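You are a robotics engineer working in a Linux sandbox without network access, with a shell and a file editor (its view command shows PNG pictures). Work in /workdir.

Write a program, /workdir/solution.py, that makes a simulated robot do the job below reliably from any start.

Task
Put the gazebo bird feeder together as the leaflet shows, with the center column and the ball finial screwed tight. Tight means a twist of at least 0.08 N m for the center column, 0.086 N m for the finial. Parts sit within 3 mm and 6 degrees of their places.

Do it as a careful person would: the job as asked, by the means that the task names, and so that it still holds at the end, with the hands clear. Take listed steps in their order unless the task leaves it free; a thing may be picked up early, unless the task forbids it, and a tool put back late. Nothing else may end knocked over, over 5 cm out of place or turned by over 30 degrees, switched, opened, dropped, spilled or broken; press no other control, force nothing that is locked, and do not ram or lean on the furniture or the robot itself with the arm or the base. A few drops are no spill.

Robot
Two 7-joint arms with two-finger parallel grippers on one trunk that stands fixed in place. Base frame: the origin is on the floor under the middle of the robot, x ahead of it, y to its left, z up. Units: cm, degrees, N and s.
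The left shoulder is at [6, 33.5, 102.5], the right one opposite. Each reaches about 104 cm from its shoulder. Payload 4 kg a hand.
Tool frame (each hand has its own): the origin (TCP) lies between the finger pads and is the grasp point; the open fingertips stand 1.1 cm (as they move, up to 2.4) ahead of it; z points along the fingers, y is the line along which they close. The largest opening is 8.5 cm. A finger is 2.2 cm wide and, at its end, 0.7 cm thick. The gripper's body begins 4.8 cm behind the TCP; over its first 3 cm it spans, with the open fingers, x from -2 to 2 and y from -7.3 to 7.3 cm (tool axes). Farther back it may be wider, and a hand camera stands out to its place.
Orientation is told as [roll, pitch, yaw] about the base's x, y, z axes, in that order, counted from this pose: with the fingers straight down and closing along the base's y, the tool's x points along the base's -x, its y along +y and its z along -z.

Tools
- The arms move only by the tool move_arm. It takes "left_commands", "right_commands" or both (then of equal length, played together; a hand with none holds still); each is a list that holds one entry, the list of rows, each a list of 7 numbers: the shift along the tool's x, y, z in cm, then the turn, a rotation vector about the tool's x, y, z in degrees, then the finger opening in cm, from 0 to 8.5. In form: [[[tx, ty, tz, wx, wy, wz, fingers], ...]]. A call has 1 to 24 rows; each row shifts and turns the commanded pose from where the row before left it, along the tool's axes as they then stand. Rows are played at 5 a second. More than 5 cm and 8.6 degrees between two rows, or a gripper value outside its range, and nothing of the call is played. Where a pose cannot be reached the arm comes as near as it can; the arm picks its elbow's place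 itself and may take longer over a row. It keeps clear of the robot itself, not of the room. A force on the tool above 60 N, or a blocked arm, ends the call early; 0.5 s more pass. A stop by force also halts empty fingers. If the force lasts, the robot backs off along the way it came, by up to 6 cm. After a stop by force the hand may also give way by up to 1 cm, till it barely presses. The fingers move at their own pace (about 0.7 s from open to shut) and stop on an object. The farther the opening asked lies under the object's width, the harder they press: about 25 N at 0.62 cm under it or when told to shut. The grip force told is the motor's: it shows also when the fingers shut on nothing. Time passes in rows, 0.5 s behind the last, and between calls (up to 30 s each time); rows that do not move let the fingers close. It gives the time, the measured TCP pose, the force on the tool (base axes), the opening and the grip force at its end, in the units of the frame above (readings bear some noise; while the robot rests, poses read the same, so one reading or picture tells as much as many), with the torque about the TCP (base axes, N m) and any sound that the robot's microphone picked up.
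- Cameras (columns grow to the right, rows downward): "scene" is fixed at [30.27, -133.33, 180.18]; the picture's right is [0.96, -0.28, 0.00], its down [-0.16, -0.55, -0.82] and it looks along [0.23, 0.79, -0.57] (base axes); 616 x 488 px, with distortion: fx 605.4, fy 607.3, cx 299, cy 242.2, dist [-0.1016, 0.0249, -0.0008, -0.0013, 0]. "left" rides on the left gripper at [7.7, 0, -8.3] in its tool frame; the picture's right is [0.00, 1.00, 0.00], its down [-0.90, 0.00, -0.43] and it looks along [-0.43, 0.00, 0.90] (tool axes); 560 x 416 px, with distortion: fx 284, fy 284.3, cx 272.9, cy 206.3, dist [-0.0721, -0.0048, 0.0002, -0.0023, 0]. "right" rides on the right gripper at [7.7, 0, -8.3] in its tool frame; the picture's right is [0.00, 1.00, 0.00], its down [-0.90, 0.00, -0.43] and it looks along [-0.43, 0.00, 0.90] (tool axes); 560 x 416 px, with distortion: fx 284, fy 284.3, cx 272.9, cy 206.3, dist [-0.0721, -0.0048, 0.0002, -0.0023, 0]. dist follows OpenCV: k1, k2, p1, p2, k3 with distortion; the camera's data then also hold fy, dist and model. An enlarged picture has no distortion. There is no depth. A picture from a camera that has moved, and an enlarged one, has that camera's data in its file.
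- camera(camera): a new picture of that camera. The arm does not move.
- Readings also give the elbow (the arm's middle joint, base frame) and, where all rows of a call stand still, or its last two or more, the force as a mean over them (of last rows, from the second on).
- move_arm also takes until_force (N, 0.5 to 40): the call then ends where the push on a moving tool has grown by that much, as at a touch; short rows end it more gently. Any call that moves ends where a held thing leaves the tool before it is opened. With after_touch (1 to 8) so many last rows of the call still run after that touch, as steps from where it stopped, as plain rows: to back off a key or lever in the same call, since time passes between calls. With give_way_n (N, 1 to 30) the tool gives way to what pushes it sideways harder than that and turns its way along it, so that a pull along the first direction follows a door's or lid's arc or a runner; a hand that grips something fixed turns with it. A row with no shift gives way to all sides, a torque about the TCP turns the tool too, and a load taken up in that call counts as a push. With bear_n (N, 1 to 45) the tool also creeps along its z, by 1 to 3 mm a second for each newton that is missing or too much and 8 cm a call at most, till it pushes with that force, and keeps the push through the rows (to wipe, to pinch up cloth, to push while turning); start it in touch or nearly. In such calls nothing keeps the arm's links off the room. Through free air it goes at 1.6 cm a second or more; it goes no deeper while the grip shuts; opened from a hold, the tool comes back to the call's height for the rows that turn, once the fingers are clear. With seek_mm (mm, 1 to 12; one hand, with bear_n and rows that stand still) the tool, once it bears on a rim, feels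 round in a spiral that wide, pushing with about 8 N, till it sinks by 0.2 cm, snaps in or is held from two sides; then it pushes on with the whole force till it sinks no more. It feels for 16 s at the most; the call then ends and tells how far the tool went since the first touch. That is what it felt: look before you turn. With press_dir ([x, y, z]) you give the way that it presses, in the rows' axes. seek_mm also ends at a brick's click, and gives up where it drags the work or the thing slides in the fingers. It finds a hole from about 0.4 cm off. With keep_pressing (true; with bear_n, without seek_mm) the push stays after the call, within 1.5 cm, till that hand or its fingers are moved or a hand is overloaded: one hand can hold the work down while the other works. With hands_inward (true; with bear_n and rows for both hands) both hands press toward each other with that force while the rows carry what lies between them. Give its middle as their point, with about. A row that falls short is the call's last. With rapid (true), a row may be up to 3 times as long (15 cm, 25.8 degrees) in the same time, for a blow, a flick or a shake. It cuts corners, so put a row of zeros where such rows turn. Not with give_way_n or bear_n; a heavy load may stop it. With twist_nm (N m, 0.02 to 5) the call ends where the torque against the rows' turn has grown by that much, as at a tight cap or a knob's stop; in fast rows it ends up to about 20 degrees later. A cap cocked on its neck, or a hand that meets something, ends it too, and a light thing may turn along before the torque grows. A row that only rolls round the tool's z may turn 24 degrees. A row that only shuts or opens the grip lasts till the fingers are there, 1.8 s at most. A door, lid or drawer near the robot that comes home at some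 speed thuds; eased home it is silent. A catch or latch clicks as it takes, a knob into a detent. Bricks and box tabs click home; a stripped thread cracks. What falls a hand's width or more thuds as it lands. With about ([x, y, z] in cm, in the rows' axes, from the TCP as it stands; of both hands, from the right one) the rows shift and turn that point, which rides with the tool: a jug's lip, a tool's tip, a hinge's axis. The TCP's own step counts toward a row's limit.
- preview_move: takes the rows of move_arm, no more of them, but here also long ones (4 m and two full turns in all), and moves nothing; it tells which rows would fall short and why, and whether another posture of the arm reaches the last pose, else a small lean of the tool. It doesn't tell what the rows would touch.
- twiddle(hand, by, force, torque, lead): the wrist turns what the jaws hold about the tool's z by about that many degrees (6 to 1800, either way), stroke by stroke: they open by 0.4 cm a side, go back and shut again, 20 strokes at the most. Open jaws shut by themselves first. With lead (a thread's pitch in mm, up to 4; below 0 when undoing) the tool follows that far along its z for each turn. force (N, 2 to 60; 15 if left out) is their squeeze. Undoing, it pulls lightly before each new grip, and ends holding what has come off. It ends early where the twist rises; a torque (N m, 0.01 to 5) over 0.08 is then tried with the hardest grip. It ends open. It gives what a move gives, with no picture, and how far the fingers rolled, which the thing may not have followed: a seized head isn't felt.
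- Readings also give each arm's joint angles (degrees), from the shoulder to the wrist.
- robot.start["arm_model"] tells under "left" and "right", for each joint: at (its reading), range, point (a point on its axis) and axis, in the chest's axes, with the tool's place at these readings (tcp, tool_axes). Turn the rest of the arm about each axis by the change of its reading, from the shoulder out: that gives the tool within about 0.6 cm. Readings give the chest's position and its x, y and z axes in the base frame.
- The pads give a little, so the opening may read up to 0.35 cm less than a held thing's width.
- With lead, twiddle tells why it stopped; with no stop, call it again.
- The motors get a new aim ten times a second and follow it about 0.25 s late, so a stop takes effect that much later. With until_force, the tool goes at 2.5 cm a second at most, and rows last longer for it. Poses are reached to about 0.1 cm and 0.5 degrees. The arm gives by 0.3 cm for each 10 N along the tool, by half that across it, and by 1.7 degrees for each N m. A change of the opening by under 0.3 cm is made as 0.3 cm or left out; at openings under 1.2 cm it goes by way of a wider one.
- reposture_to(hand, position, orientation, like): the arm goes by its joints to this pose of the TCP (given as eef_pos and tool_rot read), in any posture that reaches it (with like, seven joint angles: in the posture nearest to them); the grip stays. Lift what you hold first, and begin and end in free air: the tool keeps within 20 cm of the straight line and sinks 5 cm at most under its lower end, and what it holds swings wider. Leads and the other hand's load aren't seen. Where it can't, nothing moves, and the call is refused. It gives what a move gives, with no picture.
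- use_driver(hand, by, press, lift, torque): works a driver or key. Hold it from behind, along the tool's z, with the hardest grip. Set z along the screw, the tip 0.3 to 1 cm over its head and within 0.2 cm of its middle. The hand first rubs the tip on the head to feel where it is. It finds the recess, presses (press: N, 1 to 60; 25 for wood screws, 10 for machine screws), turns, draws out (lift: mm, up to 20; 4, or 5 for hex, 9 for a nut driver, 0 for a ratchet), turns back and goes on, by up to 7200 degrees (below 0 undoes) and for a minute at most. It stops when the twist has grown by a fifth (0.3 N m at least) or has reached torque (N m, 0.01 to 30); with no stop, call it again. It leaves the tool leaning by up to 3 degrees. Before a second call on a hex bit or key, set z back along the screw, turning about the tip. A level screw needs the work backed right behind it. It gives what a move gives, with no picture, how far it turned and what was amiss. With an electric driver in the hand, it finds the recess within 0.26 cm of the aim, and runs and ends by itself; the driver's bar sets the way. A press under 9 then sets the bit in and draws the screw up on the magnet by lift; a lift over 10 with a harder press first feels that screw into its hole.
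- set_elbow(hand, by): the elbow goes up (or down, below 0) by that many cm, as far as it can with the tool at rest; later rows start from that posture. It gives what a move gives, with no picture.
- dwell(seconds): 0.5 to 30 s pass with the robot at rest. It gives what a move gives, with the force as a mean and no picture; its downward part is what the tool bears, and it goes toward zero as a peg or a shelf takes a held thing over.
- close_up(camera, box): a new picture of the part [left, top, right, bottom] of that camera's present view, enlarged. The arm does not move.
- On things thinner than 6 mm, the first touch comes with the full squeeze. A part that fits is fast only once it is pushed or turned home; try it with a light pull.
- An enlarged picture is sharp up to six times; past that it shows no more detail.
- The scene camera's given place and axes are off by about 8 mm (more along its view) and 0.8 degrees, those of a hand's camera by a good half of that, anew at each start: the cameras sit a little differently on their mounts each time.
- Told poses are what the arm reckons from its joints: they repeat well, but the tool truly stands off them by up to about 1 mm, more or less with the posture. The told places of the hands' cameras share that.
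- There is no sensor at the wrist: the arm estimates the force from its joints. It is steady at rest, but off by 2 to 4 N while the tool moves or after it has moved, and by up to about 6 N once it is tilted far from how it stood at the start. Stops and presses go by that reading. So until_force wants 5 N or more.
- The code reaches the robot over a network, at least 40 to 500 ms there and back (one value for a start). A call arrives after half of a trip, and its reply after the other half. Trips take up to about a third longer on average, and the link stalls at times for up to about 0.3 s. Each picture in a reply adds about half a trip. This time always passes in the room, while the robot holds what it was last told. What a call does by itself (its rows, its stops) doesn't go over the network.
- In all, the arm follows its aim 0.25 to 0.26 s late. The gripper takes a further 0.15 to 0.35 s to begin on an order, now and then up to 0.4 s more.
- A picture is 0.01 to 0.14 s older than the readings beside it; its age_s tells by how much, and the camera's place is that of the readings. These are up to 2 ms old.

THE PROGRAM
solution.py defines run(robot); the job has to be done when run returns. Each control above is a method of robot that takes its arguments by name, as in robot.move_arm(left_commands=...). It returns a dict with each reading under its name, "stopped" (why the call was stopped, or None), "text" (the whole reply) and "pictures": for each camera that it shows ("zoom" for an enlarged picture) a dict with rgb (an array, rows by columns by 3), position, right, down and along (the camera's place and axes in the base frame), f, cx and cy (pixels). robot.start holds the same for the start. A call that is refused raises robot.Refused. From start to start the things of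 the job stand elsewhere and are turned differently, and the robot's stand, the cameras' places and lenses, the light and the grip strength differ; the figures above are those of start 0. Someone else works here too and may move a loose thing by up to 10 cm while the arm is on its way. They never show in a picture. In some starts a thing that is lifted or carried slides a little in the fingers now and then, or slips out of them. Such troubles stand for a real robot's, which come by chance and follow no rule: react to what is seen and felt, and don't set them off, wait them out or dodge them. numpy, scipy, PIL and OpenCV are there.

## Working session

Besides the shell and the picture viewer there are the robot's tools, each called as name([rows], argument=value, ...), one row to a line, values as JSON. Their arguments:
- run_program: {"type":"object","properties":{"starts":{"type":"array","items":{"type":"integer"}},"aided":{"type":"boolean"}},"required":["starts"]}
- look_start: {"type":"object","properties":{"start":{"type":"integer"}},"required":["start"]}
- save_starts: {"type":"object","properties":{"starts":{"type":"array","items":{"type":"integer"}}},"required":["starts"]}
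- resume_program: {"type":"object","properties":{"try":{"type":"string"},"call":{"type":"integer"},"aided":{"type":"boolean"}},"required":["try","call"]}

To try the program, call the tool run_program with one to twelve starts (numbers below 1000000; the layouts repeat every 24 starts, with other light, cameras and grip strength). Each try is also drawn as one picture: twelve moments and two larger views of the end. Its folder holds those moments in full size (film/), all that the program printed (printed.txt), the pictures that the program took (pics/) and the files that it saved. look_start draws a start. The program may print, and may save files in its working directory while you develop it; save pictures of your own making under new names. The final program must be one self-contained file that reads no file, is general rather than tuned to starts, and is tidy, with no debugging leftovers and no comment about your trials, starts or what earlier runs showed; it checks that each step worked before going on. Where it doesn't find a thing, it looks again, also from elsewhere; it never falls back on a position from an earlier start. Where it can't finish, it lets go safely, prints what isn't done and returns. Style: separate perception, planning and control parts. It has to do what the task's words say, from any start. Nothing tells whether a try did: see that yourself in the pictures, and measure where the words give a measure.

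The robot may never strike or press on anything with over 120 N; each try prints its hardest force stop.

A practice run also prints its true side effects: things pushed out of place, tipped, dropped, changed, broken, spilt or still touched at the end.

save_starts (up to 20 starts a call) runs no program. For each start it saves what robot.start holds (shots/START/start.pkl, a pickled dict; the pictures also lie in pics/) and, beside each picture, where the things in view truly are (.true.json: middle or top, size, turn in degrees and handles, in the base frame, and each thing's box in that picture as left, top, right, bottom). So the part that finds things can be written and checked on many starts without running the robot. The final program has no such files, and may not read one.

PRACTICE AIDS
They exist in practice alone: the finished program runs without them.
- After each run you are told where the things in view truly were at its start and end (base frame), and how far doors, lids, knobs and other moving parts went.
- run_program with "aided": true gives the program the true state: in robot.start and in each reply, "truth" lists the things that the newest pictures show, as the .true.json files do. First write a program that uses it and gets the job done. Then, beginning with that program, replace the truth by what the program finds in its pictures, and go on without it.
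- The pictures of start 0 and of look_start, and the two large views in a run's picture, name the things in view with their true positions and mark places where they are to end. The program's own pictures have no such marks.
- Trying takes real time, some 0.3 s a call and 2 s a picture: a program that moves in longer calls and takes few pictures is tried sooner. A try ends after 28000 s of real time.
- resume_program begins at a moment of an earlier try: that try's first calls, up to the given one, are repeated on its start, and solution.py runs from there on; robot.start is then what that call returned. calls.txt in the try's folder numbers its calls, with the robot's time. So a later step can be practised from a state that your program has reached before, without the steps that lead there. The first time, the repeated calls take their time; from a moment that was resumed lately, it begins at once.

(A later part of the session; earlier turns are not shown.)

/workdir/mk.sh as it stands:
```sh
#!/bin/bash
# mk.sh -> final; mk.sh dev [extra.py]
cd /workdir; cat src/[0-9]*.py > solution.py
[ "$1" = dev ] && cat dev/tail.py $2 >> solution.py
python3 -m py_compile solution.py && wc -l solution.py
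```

```bash
cd /workdir; cat src/30_planning.py | head -330
```

```text
# ======================================================================================================
# Planning: which arm takes a part how, where the base should stand, and by which way a hand travels
# ======================================================================================================

SIDES = {"left": 1, "right": -1}
UPPER_ARM, FOREARM, WRIST_TO_TCP = 42.08, 31.43, 30.95
SHOULDER_LEAN, ELBOW_SWIVEL = 1, 2
CAMERA_ON_TOOL = Frame((7.7, 0, -8.3), np.array([(0, 1, 0), (-0.903, 0, -0.43), (-0.43, 0, 0.903)]).T)
STAND_OFF = Frame(UP * -7.0)
LIFT = 3.5
TRAVEL_CLEARANCE = 2.0
ARM_THICKNESS = 13.0


@dataclass
class Grasp:
    """The tool's placement on a part, the part's width there, and the opening to come and go with."""
    tool: Frame
    width: float
    opening: float
    cost: float


def pinches(point, azimuth, tilts, width, play, below=9.0, beyond=9.0, stance=Frame(), risk=0.0):
    """Grasps about a point of a part in that stance, with the fingertips at most that far below and beyond it."""
    grasps = []
    for tilt, flip in itertools.product(tilts, (0, 180)):
        cos, sin, _ = np.maximum(abs(heading(tilt)), 1e-6)
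        overlap = min(1.85, (below - 1.1 * sin) / cos, (beyond - 1.1 * cos) / sin)
        tool = tool_frame(point, azimuth, tilt) * Frame.upright(UP * (overlap - fingertip(width)), flip)
        grasps.append(Grasp(stance.inverse() * tool, width, round(width + play, 1), risk + tilt / 100 + flip / 600))
    return grasps


def crosswise(heights, azimuth, width, play, beyond, stance=Frame()):
    """Grasps across a part on its side, at these distances from its foot."""
    return [grasp for z in heights
            for grasp in pinches(UP * z, azimuth, range(60, 121, 15), width, play, beyond=beyond, stance=stance)]


def on_ring(azimuth, tilt):
    """Grasps on a side of the ring, as far back from its middle as leaves the inner finger clear of the next side."""
    back = min(1.1, 1.7 - 1.2 * np.tan(np.radians(tilt)))
    return pinches((0, 6.235, 0.9) - back * heading(azimuth), azimuth, [tilt], 2.77, 1.1, below=0.7)


ANY_TILT, REACHING_TILTS = range(0, 76, 15), (15, 30, 37, 45, 52, 60)
GRASPS = {
    BASE: [grasp for way in (0, 180) for grasp in pinches((0, 5.45, 2.0), way, (0, 15, 30, 37, 43), 5.6, 1.2, 0.6)],
    COLUMN: pinches((0, 0, 17.4), 0, ANY_TILT, 1.6, 1.6),
    TUBE: pinches((0, 0, 8.0), 0, (45, 55, 65, 75, 90), 5.6, 2.0),
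    RAILING: pinches((-1.25, 0, 4.6), 0, (33, 40, 47), 0.9, 0.7, below=1.5),
    POST: pinches((0, 0, 8.6), 0, ANY_TILT, 1.6, 1.4),
    RING: [grasp for way in (0, 180) for tilt in REACHING_TILTS for grasp in on_ring(way, tilt)],
    ROOF: pinches((0, 0, 8.7), 0, (0, *REACHING_TILTS), 3.81, 1.6, below=1.15),
    FINIAL: pinches((0, 0, 3.1), 0, ANY_TILT, 3.2, 1.6, below=1.9),
}
RESCUE_GRASPS = {
    COLUMN: crosswise((3, 6, 9, 12, 15, 17.4), 0, 1.6, 1.2, 0.6),
    TUBE: crosswise((2, 4.8, 7.6), 0, 5.6, 1.4, 1.5)
    + pinches((0, 0, 4.8), 0, range(45, 136, 15), 5.6, 1.2, beyond=0.7, risk=2),
    RAILING: crosswise((1.1, 2.7, 4.3), 90, 4.6, 0.9, 0.3)
    + crosswise((1.1, 2.3, 3.5), 90, 5.4, 0.9, 0.3, RAILING_ON_END)
    + pinches((0, 0, 4.6), 0, (0, 20), 0.9, 1.0, below=1.0)
    + [grasp for stance, top in ((RAILING_ON_END, 3.8), (Frame(UP * 5.4, FINGERS_DOWN), 4.6)) for way in (0, 180)
       for grasp in pinches(UP * top - 1.2 * heading(way), way, (0, 25, 50, 75), 0.9, 1.0, 1.2, 1.2, stance)],
    POST: crosswise((1, 3.5, 6, 8.4), 0, 1.6, 1.1, 0.6) + pinches((0, 0, 1), 0, (135, 160, 180), 1.6, 1.2),
    FINIAL: pinches((0, 0, 3.1), 0, range(30, 136, 15), 3.2, 1.4, beyond=1.35)
    + pinches((0, 0, 3.1), 0, (75, 90, 105), 3.2, 1.4, beyond=0.8, risk=2)
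    + pinches((0, 0, 0.3), 0, (145, 155), 3.6, 1.4, beyond=1.45, risk=3)
    + pinches((0, -2.35, 1.8), 0, (0, 7.5), 4.7, 1.2, below=0.75, stance=lying(1.8), risk=2),
}


@dataclass
class Step:
    """A part's seat in the base's frame.

    The part comes straight down from entry and first meets its mate at engage. If it has a thread, it comes to
    rest that much too high, about so many turns take it down, and it is tight at that twist, in N m.
    """
    kind: Kind
    seat: Frame
    entry: float
    engage: float
    thread: float = 0.0
    turns: float = 0.0
    twist: float = 0.0


STEPS = [Step(COLUMN, Frame(UP * FLOOR), 3.5, 1.2, thread=0.5, turns=3.5, twist=0.08),
         Step(TUBE, Frame(UP * FLOOR), 22.5, 1.4),
         *(Step(RAILING, seat, 6.5, 1.4) for seat in RAILING_SEATS),
         *(Step(POST, seat, 7.2, 1.4) for seat in POST_SEATS),
         Step(RING, Frame(UP * (FLOOR + 9.6)), 13.1, 1.2),
         Step(ROOF, Frame(UP * (FLOOR + 10.2)), 12.5, 0.9),
         Step(FINIAL, Frame(UP * (FLOOR + 19.5)), 3.4, 1.3, thread=0.6, turns=6.5, twist=0.086)]


def shoulder(side):
    return np.array([6.0, 33.0 * SIDES[side], 102.5])


def corner_angle(a, b, opposite):
    """The angle between the sides a and b of a triangle."""
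    return arccos((a ** 2 + b ** 2 - opposite ** 2) / (2 * a * b))


def posture(side, tools):
    """The joint angles that reach the tool placements with the elbow up, and how far the wrist is from the shoulder."""
    wrist = tools.p - WRIST_TO_TCP * tools.z - shoulder(side)
    stretch, swing = length(wrist), bearing(wrist)
    rise = arccos(wrist[..., 2] / stretch) - corner_angle(UPPER_ARM, stretch, FOREARM)
    bend = 180 - corner_angle(UPPER_ARM, FOREARM, stretch)
    pitch, hinge = heading(rise + bend), heading(swing + 90)
    forearm = heading(swing) * pitch[..., 1:2] + UP * pitch[..., :1]
    hand = np.stack([np.cross(hinge, forearm), hinge, forearm], -2) @ tools.R
    sign = SIDES[side]
    return np.stack([-sign * swing, rise, 0 * rise, bend, sign * bearing(hand[..., 2]), arccos(hand[..., 2, 2]),
                     -sign * bearing(hand[..., 2, :])], -1), stretch


def reached_by(side, joints):
    """The tool placements at these joint angles."""
    frame = Frame(shoulder(side))
    twists, bends = (SIDES[side] * joints[..., ::2] * (-1, 1, 1, 1)).T, joints[..., 1::2].T
    for twist, bend, link in zip(twists, bends, (UPPER_ARM, FOREARM, WRIST_TO_TCP)):
        frame = frame * spin(twist) * Frame(R=turn(along(Y_AXIS, bend))) * Frame(UP * link)
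    return frame * spin(twists[3] + 180)


def limbs(side, tools, elbows=None):
    """Points along the arm's middle line, and its camera. Unless told otherwise, the elbow is up."""
    if elbows is None:
        joints = posture(side, tools)[0]
        swing, lean = heading(-SIDES[side] * joints[..., 0]), heading(joints[..., SHOULDER_LEAN])
        elbows = shoulder(side) + UPPER_ARM * (swing * lean[..., 1:2] + UP * lean[..., :1])
    chain = [shoulder(side), elbows, tools.p - WRIST_TO_TCP * tools.z, tools.p, (tools * CAMERA_ON_TOOL).p]
    return np.concatenate([np.linspace(a, b, 7, axis=-2) for a, b in zip(chain, chain[1:])], -2)


def arm_gap(side, tools, other_limbs):
    """For each tool placement, the room between this arm and the other."""
    return length(limbs(side, tools)[..., None, :] - other_limbs).min((-1, -2)) - ARM_THICKNESS


def penalty(value, easy, limit):
    """Nothing up to easy, then growing to 3 at the limit, and infinite past it."""
    share = np.maximum((value - easy) / (limit - easy), 0)
    return np.where(share > 1, np.inf, 3 * share ** 2)


def strain(side, tools):
    """How awkward the tool placements are for that arm: near full stretch, a straight wrist or a joint's end."""
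    joints, stretch = posture(side, tools)
    twist, bend, roll = np.moveaxis(abs(joints[..., 4:]), -1, 0)
    return (penalty(stretch, 62, 71.8) + penalty(stretch, 40, 30) + penalty(twist, 80, 145)
            + penalty(bend, 45, 18) + penalty(bend, 100, 114) + penalty(roll, 110, 162))


def skins(things):
    return np.vstack([thing.skin for thing in things] + [np.zeros((0, 3))])


def near(points, centre, radius):
    return points[length(points - centre) < radius]


def clearance(shape, frames, points, enough=3.0):
    """For each placement of the shape, its distance from the nearest of the points."""
    low, high = shape.corners.min(0) - enough, shape.corners.max(0) + enough
    gaps = np.full(len(frames), enough)
    for i, frame in enumerate(frames):
        local = frame.into(points)
        local = local[((local > low) & (local < high)).all(1)]
        if len(local):
            gaps[i] = min(enough, shape.distance(local).min())
    return gaps


def toppled(part):
    return part.frame.z[2] < 0.95


class Holds:
    """The grasps that suit these parts of one kind, and their tool placements for each turn that leaves it alike."""

    def __init__(self, *parts):
        kind = parts[0].kind
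        self.grasps = GRASPS[kind] + (RESCUE_GRASPS.get(kind, []) if any(map(toppled, parts)) else [])
        turns = spin(np.arange(0, 360, kind.period or 15))
        self.tools = turns[None] * Frame.join([grasp.tool for grasp in self.grasps])[:, None]


def reach_cost(side, tools, rise):
    """How awkward it is to come to each tool placement and rise from it, with the other hand parked."""
    wrist_across = -SIDES[side] * (tools.p - WRIST_TO_TCP * tools.z)[..., 1]
    return (np.maximum.reduce([strain(side, t) for t in (tools, tools * STAND_OFF, tools.shifted(UP * rise))])
            + penalty(wrist_across, 14, 28))


def crowding(grasp, tools, rise, points):
    """How near the hand comes to the points as it closes in on each placement and rises from it."""
    open_hand, shut_hand = hand_kind(grasp.opening).shape, hand_kind(round(grasp.width, 1)).shape
    gaps = np.where(headroom(shut_hand, tools) > 0.1, 3.0, 0.0)
    stations = [(open_hand, tools * Frame(STAND_OFF.p * share)) for share in (0, 0.3, 0.6, 1)]
    stations += [(shut_hand, tools.shifted(UP * height)) for height in np.arange(rise, 0, -3)]
    for shape, frames in stations:
        clear = gaps > 0.15
        gaps[clear] = np.minimum(gaps[clear], clearance(shape, frames[clear], points, 1.5))
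    return penalty(gaps, 1.5, 0.15)


def hold_costs(holds, frame, rise, points):
    """What it costs to take or leave a part that is placed so: by arm, grasp and turn."""
    tools = frame * holds.tools
    costs = np.array([reach_cost(side, tools, rise) for side in SIDES]) + penalty(abs(tools.R[..., 2, 1]), 0.1, 0.9)
    for g, grasp in enumerate(holds.grasps):
        reached = np.isfinite(costs[:, g]).any(0)
        if reached.any():
            costs[:, g, reached] += crowding(grasp, tools[g][reached], rise, points) + grasp.cost / 2
    return costs


def pick_costs(part, things, rise=LIFT, holds=None):
    frame = grounded(part.kind.shape, part.frame)
    return hold_costs(holds or Holds(part), frame, rise, skins(t for t in things if t is not part))


def at_hand(part, things):
    return np.isfinite(pick_costs(part, things)).any()


@dataclass
class Transfer:
    side: str
    part: Thing
    grasp: Grasp
    pick: Frame
    place: Frame
    goal: Frame
    cost: float


def plan_transfer(parts, goals, rise, things):
    """The best way to bring one of the parts to the first goal that leaves handy parts for the other goals, or None."""
    holds, points, plans = Holds(*parts), skins(t for t in things if [t] != parts), []
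    picking = [(part, part.frame * holds.tools, pick_costs(part, things, holds=holds)) for part in parts]
    for goal in goals:
        places, place_costs = goal * holds.tools, hold_costs(holds, goal, rise, points)
        for part, picks, costs in picking:
            turning = arccos((np.einsum("gaij,gbij->gab", picks.R, places.R) - 1) / 2)
            costs = costs[..., None] + place_costs[:, :, None] + turning / 200
            s, g, a, b = best = np.unravel_index(costs.argmin(), costs.shape)
            plans.append(Transfer(list(SIDES)[s], part, holds.grasps[g], picks[g, a], places[g, b], goal, costs[best]))
    costs = np.reshape([plan.cost for plan in plans], (len(goals), -1))
    plan = plans[linear_sum_assignment(np.minimum(costs, [[100]] + [[15]] * len(goals[1:])) ** 2)[1][0]]
    return plan if np.isfinite(plan.cost) else None


def plan_step(steps, site, things, parts):
    """The transfer for the first of the steps, with the base at that site, or None."""
    goals = [site * step.seat for step in steps if step.kind is steps[0].kind]
    return plan_transfer(parts, goals, steps[0].entry, things)


def plan_place(side, tool, part, grasp, goal, rise, things):
    """The tool placement that sets a part, as it now sits in the hand, on the goal, or None."""
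    relative, period = (goal.inverse() * part.frame).R, part.kind.period
    yaw = bearing(np.array([relative[0, 0] + relative[1, 1], relative[1, 0] - relative[0, 1]]))
    turns = wrap(np.arange(0, 360, period or 15))
    tools = goal * spin(turns + (round(yaw / period) * period if period else yaw)) * (part.frame.inverse() * tool)
    points, hand, nearest = skins(t for t in things if t is not part), hand_kind(grasp.opening).shape, tools[0]
    poised = length((nearest.p - tool.p)[:2]) < 4 and length(turn_of(nearest.R @ tool.R.T)) < 25
    clear = clearance(hand, nearest[None], points)[0] > -0.15 and headroom(hand, nearest) > -0.5
    if poised and clear and posture(side, nearest)[1] < 72.3:
        return nearest
    costs = reach_cost(side, tools, rise) + crowding(grasp, tools, rise, points) + abs(turns) / 200
    return tools[costs.argmin()] if np.isfinite(costs.min()) else None


def free_places(part, things):
    """For one roomy spot on the table after another, the ways in which the part could rest there."""
    points = skins(t for t in things if t is not part)
    aside = abs(WORK_AREA[:, 1] - np.mean([t.frame.p[1] for t in things if t.kind.contents] or 0))
    inside = np.minimum(WORK_AREA[:, 0] - points[:, 0].min() - 2, TABLE_BESIDE_RACKS - aside)
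    spots, inside = WORK_AREA[inside > 0], inside[inside > 0]
    far = np.min([length((spots - shoulder(side))[:, :2]) for side in SIDES], 0)
    room = length((spots[:, None] - points[::4])[..., :2]).min(1)
    options = []
    for rest in part.kind.rests:
        ways = spin(rest_yaws(part.kind, rest, 45)) * centred(part.kind, rest)
        size = max(length(ways[0].out(part.kind.shape.skin)[:, :2]).max(), 3)
        merits = np.minimum(room, size + 8) - 0.03 * length(spots - part.frame.p) - 0.5 * np.maximum(far - 66, 0)
        options.append((ways, np.where(inside > size, merits, -np.inf)))
    for _ in range(7):
        frames = Frame.join([ways.shifted(spots[merits.argmax()]) for ways, merits in options])
        yield frames[clearance(part.kind.shape, frames, points) > 2]
        for _, merits in options:
            merits[length(spots - spots[merits.argmax()]) < 9] = -np.inf


def unsteadiness(kind, frame):
    """Nothing for a slender part that lies flat, and for any other that stands upright."""
    return 0 if frame.R[2, 1 if kind in (COLUMN, RAILING, POST) else 2] > 0.9 else 3


def plan_aside(part, goal, rise, things, later, limit=np.inf, stages=2):
    """A transfer of the part to a free spot from which it can go to the goal among the later things, or None.

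    Going on from there has to cost less than the limit. Where one stopover does not do, this leads to the first of two.
    """
    plans, onward = [], []
    for frames in free_places(part, things + later) if at_hand(part, things) else ():
        seconds = (plan_transfer([Thing(part.kind, frame)], [goal], rise, later) for frame in frames)
        for second in (second for second in seconds if second and second.cost < limit):
            onward.append(second)
            first = plan_transfer([part], [second.part.frame], LIFT, things)
            if first:
                first.cost += second.cost + unsteadiness(part.kind, first.goal)
                plans.append(first)
        if any(plan.cost < 5 + 4 * toppled(part) for plan in plans):
            break
    if plans or stages == 1:
        return min(plans, key=lambda plan: plan.cost, default=None)
    stopovers = [second.part.frame for second in sorted(onward, key=lambda plan: plan.cost)[:4]]
    return next(filter(None, (plan_aside(part, frame, LIFT, things, later, stages=1) for frame in stopovers)), None)


def plan_put_down(side, tool, part, grasp, things):
```

```bash
cd /workdir; cat src/30_planning.py | tail -n +331
```

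```text
    """A free place on the table for the part as it sits in the hand, or None."""
    places = itertools.chain.from_iterable(free_places(part, things))
    return next((frame for frame in sorted(places, key=lambda frame: unsteadiness(part.kind, frame))
                 if plan_place(side, tool, part, grasp, frame, LIFT, things) is not None), None)


def hooks(part, way):
    """Grasps, in the outer frame, that put the shut fingertips just behind a part that is to go that way."""
    hand, skin = hand_kind(0).shape, part.skin
    for azimuth, tilt, depth in itertools.product(range(0, 360, 30), (0, 20, 40, 55), (1.2, 2.2)):
        tool = tool_frame(part.middle, way + azimuth, tilt) * Frame(UP * -fingertip(0))
        tool = tool.shifted(UP * (max(np.ptp(skin[:, 2]) - depth, 0.3) - headroom(hand, tool)))
        tools = tool.shifted(along(-heading(way), np.arange(0, 13, 0.2)))
        hook = next((t for t in tools if hand.distance(t.into(skin)).min() > 0.3), tool)
        yield Grasp(hook, 0, 0, 4 / depth + tilt / 30)


def taking_cost(part, things):
    """What it costs to take the part; much more where it lies within reach but hemmed in."""
    return min(pick_costs(part, things).min(), pick_costs(part, []).min() + 12)


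def plan_rake(part, things):
    """How shut fingers can slide or roll a part that no hand can take to where it is handier, or None."""
    others, shape, plans = [t for t in things if t is not part], part.kind.shape, []
    points = skins(others)
    room = min(clearance(shape, part.frame[None], points)[0] - 0.2, 0.3)
    for way in bearing(part.frame.z) + np.arange(0, 360, 90):
        goals = part.frame.shifted(along(heading(way), np.arange(2.5, 21, 2)))
        goals = goals[np.minimum.accumulate((clearance(shape, goals, points) > room) & (inland(shape, goals) > 6))]
        costs = [taking_cost(Thing(part.kind, goal), others) + 0.2 * i for i, goal in enumerate(goals)]
        for hook, side in itertools.product(hooks(part, way), SIDES) if np.isfinite(costs).any() else ():
            goal = goals[int(np.argmin(costs))]
            tools = hook.tool.shifted(along(goal.p - part.frame.p, np.linspace(0, 1, 5)))
            cost = min(costs) + hook.cost + reach_cost(side, tools, 0).max()
            if np.isfinite(cost):
                cost += crowding(hook, tools, 0, points).max() + crowding(hook, tools[:1], 0, part.skin)[0]
                plans.append(Transfer(side, part, hook, tools[0], tools[-1], goal, cost))
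    return min((plan for plan in plans if np.isfinite(plan.cost)), key=lambda plan: plan.cost, default=None)


def best_stroke(costs):
    """Of costs by turn, 15 degrees apart: the cost, first turn and sweep of the best run of turns to screw through.

    A quarter turn is best: what crept along the pads in one stroke is brought back to the middle by the next grip.
    """
    worst, runs = costs, []
    for count in range(1, 7):
        worst = np.maximum(worst, np.roll(costs, count, -1))
        runs.append(worst + 30 / count - 5)
    runs = np.stack(runs, -1).reshape(costs.shape[:-1] + (-1,))
    first, count = np.divmod(runs.argmin(-1), 6)
    return runs.min(-1), first, 15.0 * (count + 1)


def plan_strokes(part, things):
    """The arm, grasp, first tool placement and clockwise sweep to screw the upright part down with, or None."""
    holds, points = Holds(part), skins(t for t in things if t is not part)
    costs, first, sweep = best_stroke(hold_costs(holds, Frame(part.frame.p), 0, points))
    s, g = best = np.unravel_index(costs.argmin(), costs.shape)
    if np.isfinite(costs[best]):
        return list(SIDES)[s], holds.grasps[g], holds.tools[g, first[best]], sweep[best]
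    return None


def site_costs(sites, base, steps, things):
    """For each place of the base, how awkward the steps would be there."""
    total, built, waiting = np.zeros(len(sites)), list(base.family), [t for t in things if t not in base.family]
    for step in steps:
        holds, points = Holds(Thing(step.kind, step.seat)), skins(built)
        tools = step.seat * holds.tools
        snug = np.array([crowding(grasp, base.frame * t, step.entry, points) for grasp, t in zip(holds.grasps, tools)])
        fixed = np.array([snug, snug])
        if step.kind is not FINIAL:
            part = next(t for t in waiting if t.kind is step.kind)
            waiting.remove(part)
            fixed += 0 if toppled(part) else pick_costs(part, waiting).min(2, keepdims=True)
        best = np.full(len(sites), 12.0)
        for side, costs in zip(SIDES, fixed):
            fair = costs < fixed.min() + 4
            if fair.any():
                reaching = reach_cost(side, sites[:, None] * tools[fair], step.entry)
                best = np.minimum(best, (reaching + costs[fair]).min(1))
        total += best ** 2
        if step.turns:
            strokes = [best_stroke(reach_cost(side, sites[:, None, None] * tools, 0))[0].min(1) for side in SIDES]
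            total += 3 * np.minimum(np.min(strokes, 0), 12) ** 2
        if step.kind is RAILING:
            tall = skins(waiting)
            tall = tall[tall[:, 2] > TABLE + 8]
            total += np.minimum(penalty(length((sites.p[:, None] - tall)[..., :2]).min(1), 17, 13), 12)
        built.append(Thing(step.kind, base.frame * step.seat))
    return total


def plan_site(base, steps, things):
    """How to shift the base to where the steps are easiest and it hems no part in, or None if it stands well enough."""
    others = [t for t in things if t not in base.family]
    points = skins(others)
    shifts = np.mgrid[-24:7:2, -24:25:2, 0:1].reshape(3, -1).T
    spots = base.frame.p + shifts
    spots = spots[(spots[:, 0] > points[:, 0].min() + 11) & (length((spots[:, None] - points)[..., :2]).min(1) > 10)]
    turns = np.arange(-85, 86, 10) if base.riders else np.arange(-25, 26, 10)
    sites = Frame.join([base.frame, Frame.upright(spots[:, None], base.frame.yaw + turns)])
    sites = sites[np.r_[True, clearance(BASE.shape, sites[1:], points) > 1.8]]
    costs = site_costs(sites, base, steps, things) + np.r_[0, 12 + 0.5 * length(sites.p[1:] - base.frame.p)]
    handle = base.riders[0] if base.riders else base
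    holds, seat = Holds(handle), base.frame.inverse() * handle.frame
    grip_costs = pick_costs(handle, others + base.family, 0)
    elbow_room = min(1.2, clearance(BASE.shape, sites[:1], points)[0] - 0.1)
    fallen = [t for t in others if toppled(t) and t.kind is not FINIAL]
    singles = [t for t in others if (t.kind in (TUBE, FINIAL) or t in fallen) and at_hand(t, others)]
    parts = [t for t in others if t.kind is steps[0].kind and t not in fallen and at_hand(t, others)]
    open_sites = (i for i in np.argsort(costs)
                  if clearance(BASE.shape, between(base.frame, sites[i], 12), points).min() > elbow_room)
    for i in itertools.islice(open_sites, 120):
        later = others + [Thing(t.kind, sites[i] * base.frame.inverse() * t.frame) for t in base.family]
        if not all(at_hand(t, later) for t in singles) or parts and not plan_step(steps[:1], sites[i], later, parts):
            continue
        if i == 0:
            break
        shift_costs = grip_costs + hold_costs(holds, sites[i] * seat, 0, points)
        s, g, a = best = np.unravel_index(shift_costs.argmin(), shift_costs.shape)
        if np.isfinite(shift_costs[best]):
            hold = seat * holds.tools[g, a]
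            return Transfer(list(SIDES)[s], base, holds.grasps[g], base.frame * hold, sites[i] * hold, sites[i], 0)
    return None


def between(start, goal, shares):
    """Placements on the straight way: at these shares of it, or so many evenly spaced."""
    shares = np.arange(1, shares + 1) / shares if np.isscalar(shares) else shares
    return Frame(start.p + along(goal.p - start.p, shares), turn(along(turn_of(goal.R @ start.R.T), shares)) @ start.R)


def effort(start, goal):
    """The length of a move, with 2 degrees counted as 1 cm."""
    return np.hypot(length(goal.p - start.p), arccos(((start.R * goal.R).sum((-1, -2)) - 1) / 2) / 2)


def waypoints(side, ends, count, ahead):
    """Tool placements drawn by chance.

    They lie a little inward of the ends, over the straight way, in easy postures, and over the way of the joints.
    """
    end = ends[DICE.integers(2, size=count)]
    close = Frame(end.p + 6 * unit(shoulder(side) - end.p) + DICE.normal(0, 4, (count, 3)),
                  turn(DICE.normal(0, (8, 8, 25), (count, 3))) @ end.R)
    shifts = DICE.uniform((-14, -12, 0), (2, 12, 24), (2 * count, 3)) + X_AXIS * ahead
    over = between(*ends, DICE.uniform(0, 1, 2 * count)).shifted(shifts)
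    azimuths = bearing(over.p[count:] - shoulder(side)) + DICE.uniform(-110, 110, count)
    easy = tool_frame(over.p[count:], azimuths, DICE.uniform(0, 50, count))
    first, last = posture(side, ends)[0]
    joints = DICE.normal(first + along(last - first, DICE.uniform(0, 1, count)), (5, 5, 0, 5, 5, 5, 5))
    joints[:, SHOULDER_LEAN] -= DICE.uniform(0, 25, count)
    return Frame.join([close, over[:count], easy, reached_by(side, joints)])


def cheapest_path(side, nodes, toll):
    """The corners of the cheapest way from the first node to the second, on legs that wind the wrist by little.

    Legs are asked for their toll only at need.
    """
    twists, checked = posture(side, nodes)[0][:, 4::2], set()
    costs = np.where(abs(twists[:, None] - twists).sum(-1) < 170, effort(nodes[:, None], nodes[None]) + 6, np.inf)
    for _ in range(1500):
        distances, previous = dijkstra(costs, indices=1, return_predecessors=True)
        if np.isinf(distances[0]):
            break
        path = [0]
        while path[-1] != 1:
            path.append(previous[path[-1]])
        leg = next((leg for leg in zip(path, path[1:]) if leg not in checked), None)
        if leg is None:
            return nodes[path[1:]]
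        checked.add(leg)
        costs[leg] = costs[leg[::-1]] = costs[leg] + toll(nodes[leg[0]], nodes[leg[1]])
    return None


def inland(shape, frames):
    return frames.out(shape.corners)[..., 0].mean(-1) - TABLE_FRONT


def peril(shape, frames):
    """How bad a fall from each of these placements would be: the worse, the higher and nearer to the table's edge."""
    height, inside = np.maximum([headroom(shape, frames), inland(shape, frames)], 0)
    return 8 * np.exp(-inside / (2 + 0.8 * height)) + height / 6


class Trip:
    """A hand's way from the start to the goal, on which neither it nor its load, if it has one, touches anything.

    A strict way, which is tried first, has the full clearance and keeps the load over the table.
    """

    def __init__(self, side, start, goal, hand, load, things, other_limbs):
        self.side, self.points, self.other_limbs = side, skins(things), other_limbs
        self.loads = [(load.kind.shape, start.inverse() * load.frame)] if load else []
        self.bodies = [(hand, Frame())] + self.loads
        self.ends, self.strict = Frame.join([start, goal]), True
        self.room_at_ends, self.strained_ends = self.room(self.ends), strain(side, self.ends) > 2

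    def room(self, tools):
        gaps = [np.minimum(clearance(shape, tools * frame, self.points), headroom(shape, tools * frame))
                for shape, frame in self.bodies]
        return np.min(gaps + [arm_gap(self.side, tools, self.other_limbs)], 0)

    def in_bounds(self, tools):
        excused = (self.strained_ends & (effort(tools[:, None], self.ends) < 8)).any(1)
        allowed = np.isfinite(strain(self.side, tools)) | excused & (posture(self.side, tools)[1] < 73.2)
        for shape, frame in self.loads if self.strict else ():
            allowed &= inland(shape, tools * frame) > min(6, *inland(shape, self.ends * frame)) - 1.5
        return allowed

    def roomy(self, tools):
        widening = self.room_at_ends - 0.35 + 0.15 * np.maximum(effort(tools[:, None], self.ends) - 4, 0)
        return self.room(tools) > np.minimum(TRAVEL_CLEARANCE * (1 if self.strict else 0.5), widening.min(1))

    def toll(self, start, goal):
        """What a straight leg strains the arm; infinite where it cannot be gone."""
        tools = between(start, goal, int(effort(start, goal) / 1.5) + 2)
        passable = self.in_bounds(tools).all() and self.roomy(tools).all()
        return np.minimum(strain(self.side, tools), 3).sum() if passable else np.inf

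    def fare(self, start, goal):
        """The length of straight legs, weighted by the load's peril on them."""
        perils = [peril(shape, end * frame) for shape, frame in self.loads for end in (start, goal)]
        return effort(start, goal) * (1 + sum(perils) / 2)

    def safer(self, route):
        """The route with more corners, moved to where they keep the load low and well over the table."""
        corners = [self.ends[0]]
        for corner in route:
            corners.extend(between(corners[-1], corner, int(effort(corners[-1], corner) / 16) + 1))
        for i in list(range(1, len(corners) - 1)) * 4:
            before, corner, after = corners[i - 1:i + 2]
            trials = corner.shifted(DICE.normal(0, 4, (40, 3)))
            trials = Frame.join([corner, trials[self.in_bounds(trials) & (self.room(trials) > TRAVEL_CLEARANCE + 0.5)]])
            fares = self.fare(before, trials) + self.fare(trials, after)
            prices = {j: fares[j] + self.toll(before, trials[j]) + self.toll(trials[j], after)
                      for j in np.unique([0, *np.argsort(fares)[:6:2]])}
            corners[i] = trials[min(prices, key=prices.get)]
        return corners[1:]

    def plan(self):
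        """The corners of the way, or None."""
        nodes = Frame.join([self.ends * STAND_OFF] + [self.ends.shifted(UP * rise) for rise in (4, 8, 13, 19, 26)])
        for count, strict in ((12, True), (40, True), (70, True), (40, False), (70, False)):
            self.strict = strict
            nodes = Frame.join([nodes, waypoints(self.side, self.ends, count, 10 if self.loads and strict else 0)])
            free = nodes[self.in_bounds(nodes) & self.roomy(nodes)]
            route = cheapest_path(self.side, Frame.join([self.ends, free]), self.toll)
            if route is not None:
                return self.safer(route) if self.loads else route
        return None


def watching(target, azimuth, pitch, distance):
    """Tool placement whose camera, slung under the hand, looks at the target from that side."""
    tool = tool_frame(target, azimuth, 25.45 - pitch)
    return tool * Frame(-CAMERA_ON_TOOL.p - distance * CAMERA_ON_TOOL.z)


def parked(side):
    """Where an idle hand waits, out of the other's way and with the table in view."""
    return tool_frame((50, 38 * SIDES[side], 110), 115 * SIDES[side], -25)


def plan_tour(side, part, eyes, things, other_limbs):
    """Placements, higher than the part could stand, from which that hand sees it from other sides than those eyes."""
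    target, hand = part.middle, hand_kind(8.5).shape
    azimuths, pitches, distances = np.mgrid[0:360:20, -45:61:15, 26:47:10].reshape(3, -1)
    tools = watching(target, azimuths, pitches, distances[:, None])
    ahead, tallest = tools.out(hand.corners)[..., 0].max(1), np.ptp(part.kind.shape.skin, axis=0).max()
    tools = tools[(strain(side, tools) < 1) & (arm_gap(side, tools, other_limbs) > 8) & (ahead > 40)
                  & (headroom(hand, tools) > tallest + 7)]
    tools = tools[clearance(hand, tools, skins(things), 6.0) > 5]
    sights, taken, tour = (tools * CAMERA_ON_TOOL).p - target, [UP] + [unit(eye - target) for eye in eyes], []
    for _ in range(min(len(tools), 3)):
        tour.append(np.argmax(arccos(unit(sights) @ np.transpose(taken)).min(1) / length(sights)))
        taken.append(unit(sights[tour[-1]]))
    return tools[tour]


def plan_lookout(side, tool, part, things, other_limbs):
    """A placement, a straight and roomy way off, from which that hand sees clearly more of the part, or None."""
    points, skin = skins(things), part.skin

    def roomy(way):
        return (strain(side, way).max() < 2.5 and arm_gap(side, way, other_limbs).min() > 8
                and clearance(hand_kind(8.5).shape, way, points, 6.0).min() > 5)

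    azimuths, pitches = np.mgrid[70:171:20, 45:76:15].reshape(2, -1)
    lookouts = watching(part.middle, SIDES[side] * azimuths, pitches, 45)
    tools = Frame.join([tool] + [lookout for lookout in lookouts if roomy(between(tool, lookout, 6))])
    seen = [in_sight(eye, skin, [t for t in things if t is not part]).mean() for eye in (tools * CAMERA_ON_TOOL).p]
    return tools[int(np.argmax(seen))] if seen[0] < 0.6 * max(seen) else None
```

```bash
cd /workdir; ls runs/057_start219/pics | tail -5; ls runs/057_start219/pics | head -4; cat dev/st.py; cat dev/tail.py
```

```text
989_zoom.png
991_zoom.json
991_zoom.png
999_zoom.json
999_zoom.png
000_left.json
000_left.png
000_right.json
000_right.png
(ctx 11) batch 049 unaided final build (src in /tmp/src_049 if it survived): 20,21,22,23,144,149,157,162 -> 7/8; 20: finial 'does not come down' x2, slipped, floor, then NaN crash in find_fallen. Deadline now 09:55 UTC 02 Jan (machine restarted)
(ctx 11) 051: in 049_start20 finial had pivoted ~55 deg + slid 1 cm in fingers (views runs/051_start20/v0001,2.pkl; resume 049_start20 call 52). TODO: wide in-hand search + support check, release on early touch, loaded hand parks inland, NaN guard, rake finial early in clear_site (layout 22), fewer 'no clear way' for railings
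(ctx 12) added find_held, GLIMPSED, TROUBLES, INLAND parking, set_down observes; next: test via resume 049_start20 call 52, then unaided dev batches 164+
# st.py state.pkl extra.py : dev build with a saved job state
import sys,subprocess,pickle
open('/tmp/extra_full.py','w').write('STATE=pickle.loads(%r)\n'%open(sys.argv[1],'rb').read()+(open(sys.argv[2]).read() if len(sys.argv)>2 else 'def RESUME(job):\n    restore(job,STATE); job.assemble()\n'))
subprocess.run(['/workdir/mk.sh','dev','/tmp/extra_full.py'])


# ---- dev hooks ----
import pickle, time, traceback
np.set_printoptions(precision=2,suppress=True,linewidth=220)
LOG=open('log.txt','w'); DEV={'n':0,'truth':[],'t0':time.time(),'views':[]}
TRUE={'base':'feeder base','eave ring':'eave ring','roof':'shingle roof','seed tube':'seed tube','post':'gazebo post','railing':'gazebo railing'}
def log(*a): print(*a,file=LOG); LOG.flush()
def ang(f):
    a,r,p=Rotation.from_matrix(f.R@FINGERS_DOWN).as_euler('ZXY',degrees=True); return f'{a:.0f}/{-p:.1f}/{r:.1f}'
def err(t):
    c=[x for x in DEV['truth'] if x['name']==TRUE.get(t.kind.name)]
    if not c: return ''
    m=t.frame.p+t.frame.z*t.kind.shape.corners[:,2].max()/2
    x=min(c,key=lambda x:length(np.array(x['centre'])-m)); return f"ERR {m-x['centre']} yaw {wrap(t.frame.yaw-x['yaw'],t.kind.period) if t.kind.period else 0:.1f} truetilt {x['tilt']}"
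def desc(t): return f'{t.kind.name} {t.frame.p} yaw {t.frame.yaw:.1f} lean {np.degrees(t.frame.z[:2]).round(1)}'
def pack(t): return (t.kind.name,np.array(t.frame.p),np.array(t.frame.R),[pack(r) for r in t.riders])
_call=Rig.call
def call(self,control,**k):
    r=_call(self,control,**k); DEV['n']+=1
    side=k.get('hand') or k.get('camera') or ('left' if 'left_commands' in k else 'right')
    if control=='close_up':
        if r.get('truth'):
            names={t['name'] for t in r['truth']}; DEV['truth']=(DEV['truth'] if DEV.get('last')=='close_up' else [])+r['truth']
        p=dict(r['pictures']['zoom']); p['rgb']=cv2.imencode('.png',p['rgb'])[1]
        pickle.dump(dict(pic=p,side=side,reading={a:b for a,b in self.reading.items() if a.startswith(('left_','right_'))},mounts=dict(self.mounts),truth=r.get('truth'),world=[pack(t) for t in DEV['job'].loose]),open('v%04d.pkl'%DEV['n'],'wb'))
        log(DEV['n'],'   look',side[0],r['pictures']['zoom']['f'])
    else:
        a=self.arms[side]; extra=[x[:60] for x in r if not x.startswith(('left_','right_','chest')) and x not in('text','truth','pictures','time','stopped') and 'joints allow' not in x and not x.startswith('stopped')]; extra=[(x,str(r.get(x))[:80]) for x in extra]
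        rows=k.get(side+'_commands')
        log(DEV['n'],'  ',side[0],f'{len(rows[0])}r' if rows else control,a.tool.p,ang(a.tool),'F',a.reading('contact_force').round(0),'Tz',a.reading('wrist_torque')[2],'g',a.width,round(float(a.reading('grip_force'))),'q',a.reading('joint angles').round().astype(int),'t',r.get('time'),(r['stopped'] or '')[:110].replace('the force on the tool changed by as much as was asked','FORCE').split('; the comm')[0],extra or '')
    DEV['last']=control
    return r
Rig.call=call
_track=track
def track(guesses,views,things):
    before=[g[0].thing.frame for g in guesses]; out=_track(guesses,views,things)
    for g,b in zip(guesses,before):
        t=g[0].thing; log('  track',desc(t),'moved',t.frame.p-b.p,turn_of(t.frame.R@b.R.T).round(1),'sup',[('%.2f/%d'%support(t.family,[v],things)) for v in views],err(t))
    return out
def traced(cls,name):
    f=getattr(cls,name)
    def g(self,*a,**k):
        txt=[]
        for x in a:
            if isinstance(x,Transfer): txt.append(f'{x.side} {desc(x.part)} pick {ang(x.pick)} place {x.place.p} {ang(x.place)} cost {x.cost:.1f}')
            if isinstance(x,Step): txt.append(x.kind.name)
            if isinstance(x,Thing): txt.append(desc(x))
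        if name=='fit_part': txt.append(self.step.kind.name)
        log('#',name,*txt,'| call',DEV['n'],'real %.0f'%(time.time()-DEV['t0']))
        if name in('fit_part','screw','make_room','recover'):
            pickle.dump(dict(world=[pack(t) for t in self.loose],missing=[pack(t) for t in self.missing],part=next((i for i,t in enumerate(families(self.loose+self.missing)) if t is self.part),None),origin=self.origin is not None and (np.array(self.origin.p),np.array(self.origin.R)),setbacks=self.setbacks,arms={s:(a.opening,a.load is not None,next(((k.name,i) for k,gs in GRASPS.items() for i,x in enumerate(gs) if x is a.grasp),None)) for s,a in self.arms.items()},mounts=self.arms['left'].rig.mounts,steps=[next(i for i,s in enumerate(STEPS) if s is x) for x in self.steps]),open('s%04d.pkl'%DEV['n'],'wb'))
        out=f(self,*a,**k)
        if name=='inspect': o=self.seat.inverse()*self.part.frame; log('  INSPECT',self.part.kind.name,o.p.round(3).tolist(),turn_of(o.R).round(1))
        return out
    setattr(cls,name,g)
for n in ('survey','make_room','approach','rake','insert','screw','fit_part','set_aside','put_down','recover','take_stock','inspect'):
    if hasattr(Job,n): traced(Job,n)
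_mi=Mishap.__init__
def mi(self,*a):
    _mi(self,*a); log('!!! MISHAP',*a,'| call',DEV['n']); k=('m',len(DEV['job'].steps)); DEV[k]=DEV.get(k,0)+1
    if DEV[k]>6: raise RuntimeError('dev abort')
_seated=Job.seated
def seated(self,part):
    out=_seated(self,part)
    if any(a.load is part for a in self.arms.values()): o=self.seat.inverse()*self.part.frame; log('  TRY',self.part.kind.name,o.p,wrap(o.yaw,60).round(1),np.degrees(o.z[:2]).round(1),out)
    return out
Job.seated=seated
Mishap.__init__=mi
def restore(job,state):
    K={k.name:k for k in (BASE,COLUMN,TUBE,RAILING,POST,RING,ROOF,FINIAL,RAILING_RACK,POST_RACK,LEAFLET)}
    def un(x):
        t=Thing(K[x[0]],Frame(x[1],x[2])); t.riders=[un(r) for r in x[3]]; return t
    job.loose=[un(x) for x in state['world']]; job.arms['left'].rig.mounts.update(state['mounts']); job.steps=[STEPS[i] for i in state['steps']]
    job.missing=[un(x) for x in state['missing']]; every=families(job.loose+job.missing); job.base=next(t for t in every if t.kind is BASE)
    job.part=None if state['part'] is None else every[state['part']]; job.origin=Frame(*state['origin']) if state['origin'] else None; job.setbacks=state['setbacks']
    job.strays={t for t in job.loose if t is job.part}; job.fitted=dict(zip(job.base.riders,STEPS))
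    for s,(o,l,g) in state['arms'].items():
        a=job.arms[s]; a.opening=o; a.load=job.part if l else None; a.grasp=g and GRASPS[K[g[0]]][g[1]]
_find=find
def find(thing,views,things):
    out=_find(thing,views,things); log('  find',desc(thing),out,err(thing)); return out
_ff=find_fallen
def find_fallen(thing,*a):
    DEV['quiet']=1; out=_ff(thing,*a); DEV['quiet']=0; log('  fallen',desc(thing),'tilt %.0f sup %.2f'%(arccos(thing.frame.z[2]),out),err(thing),'| call',DEV['n']); return out
_confirm=confirm
def confirm(thing,views,things):
    out=_confirm(thing,views,things); DEV.get('quiet') or log('  confirm',desc(thing),'%.2f/%d'%out,err(thing)); return out
RESUME=None
def run(robot):
    job=DEV['job']=Job(robot)
    try:
        if RESUME: RESUME(job)
        else: job.run()
    except Exception:
        log(traceback.format_exc()); print(traceback.format_exc()[-400:])
    log('end real %.0f'%(time.time()-DEV['t0']))
```

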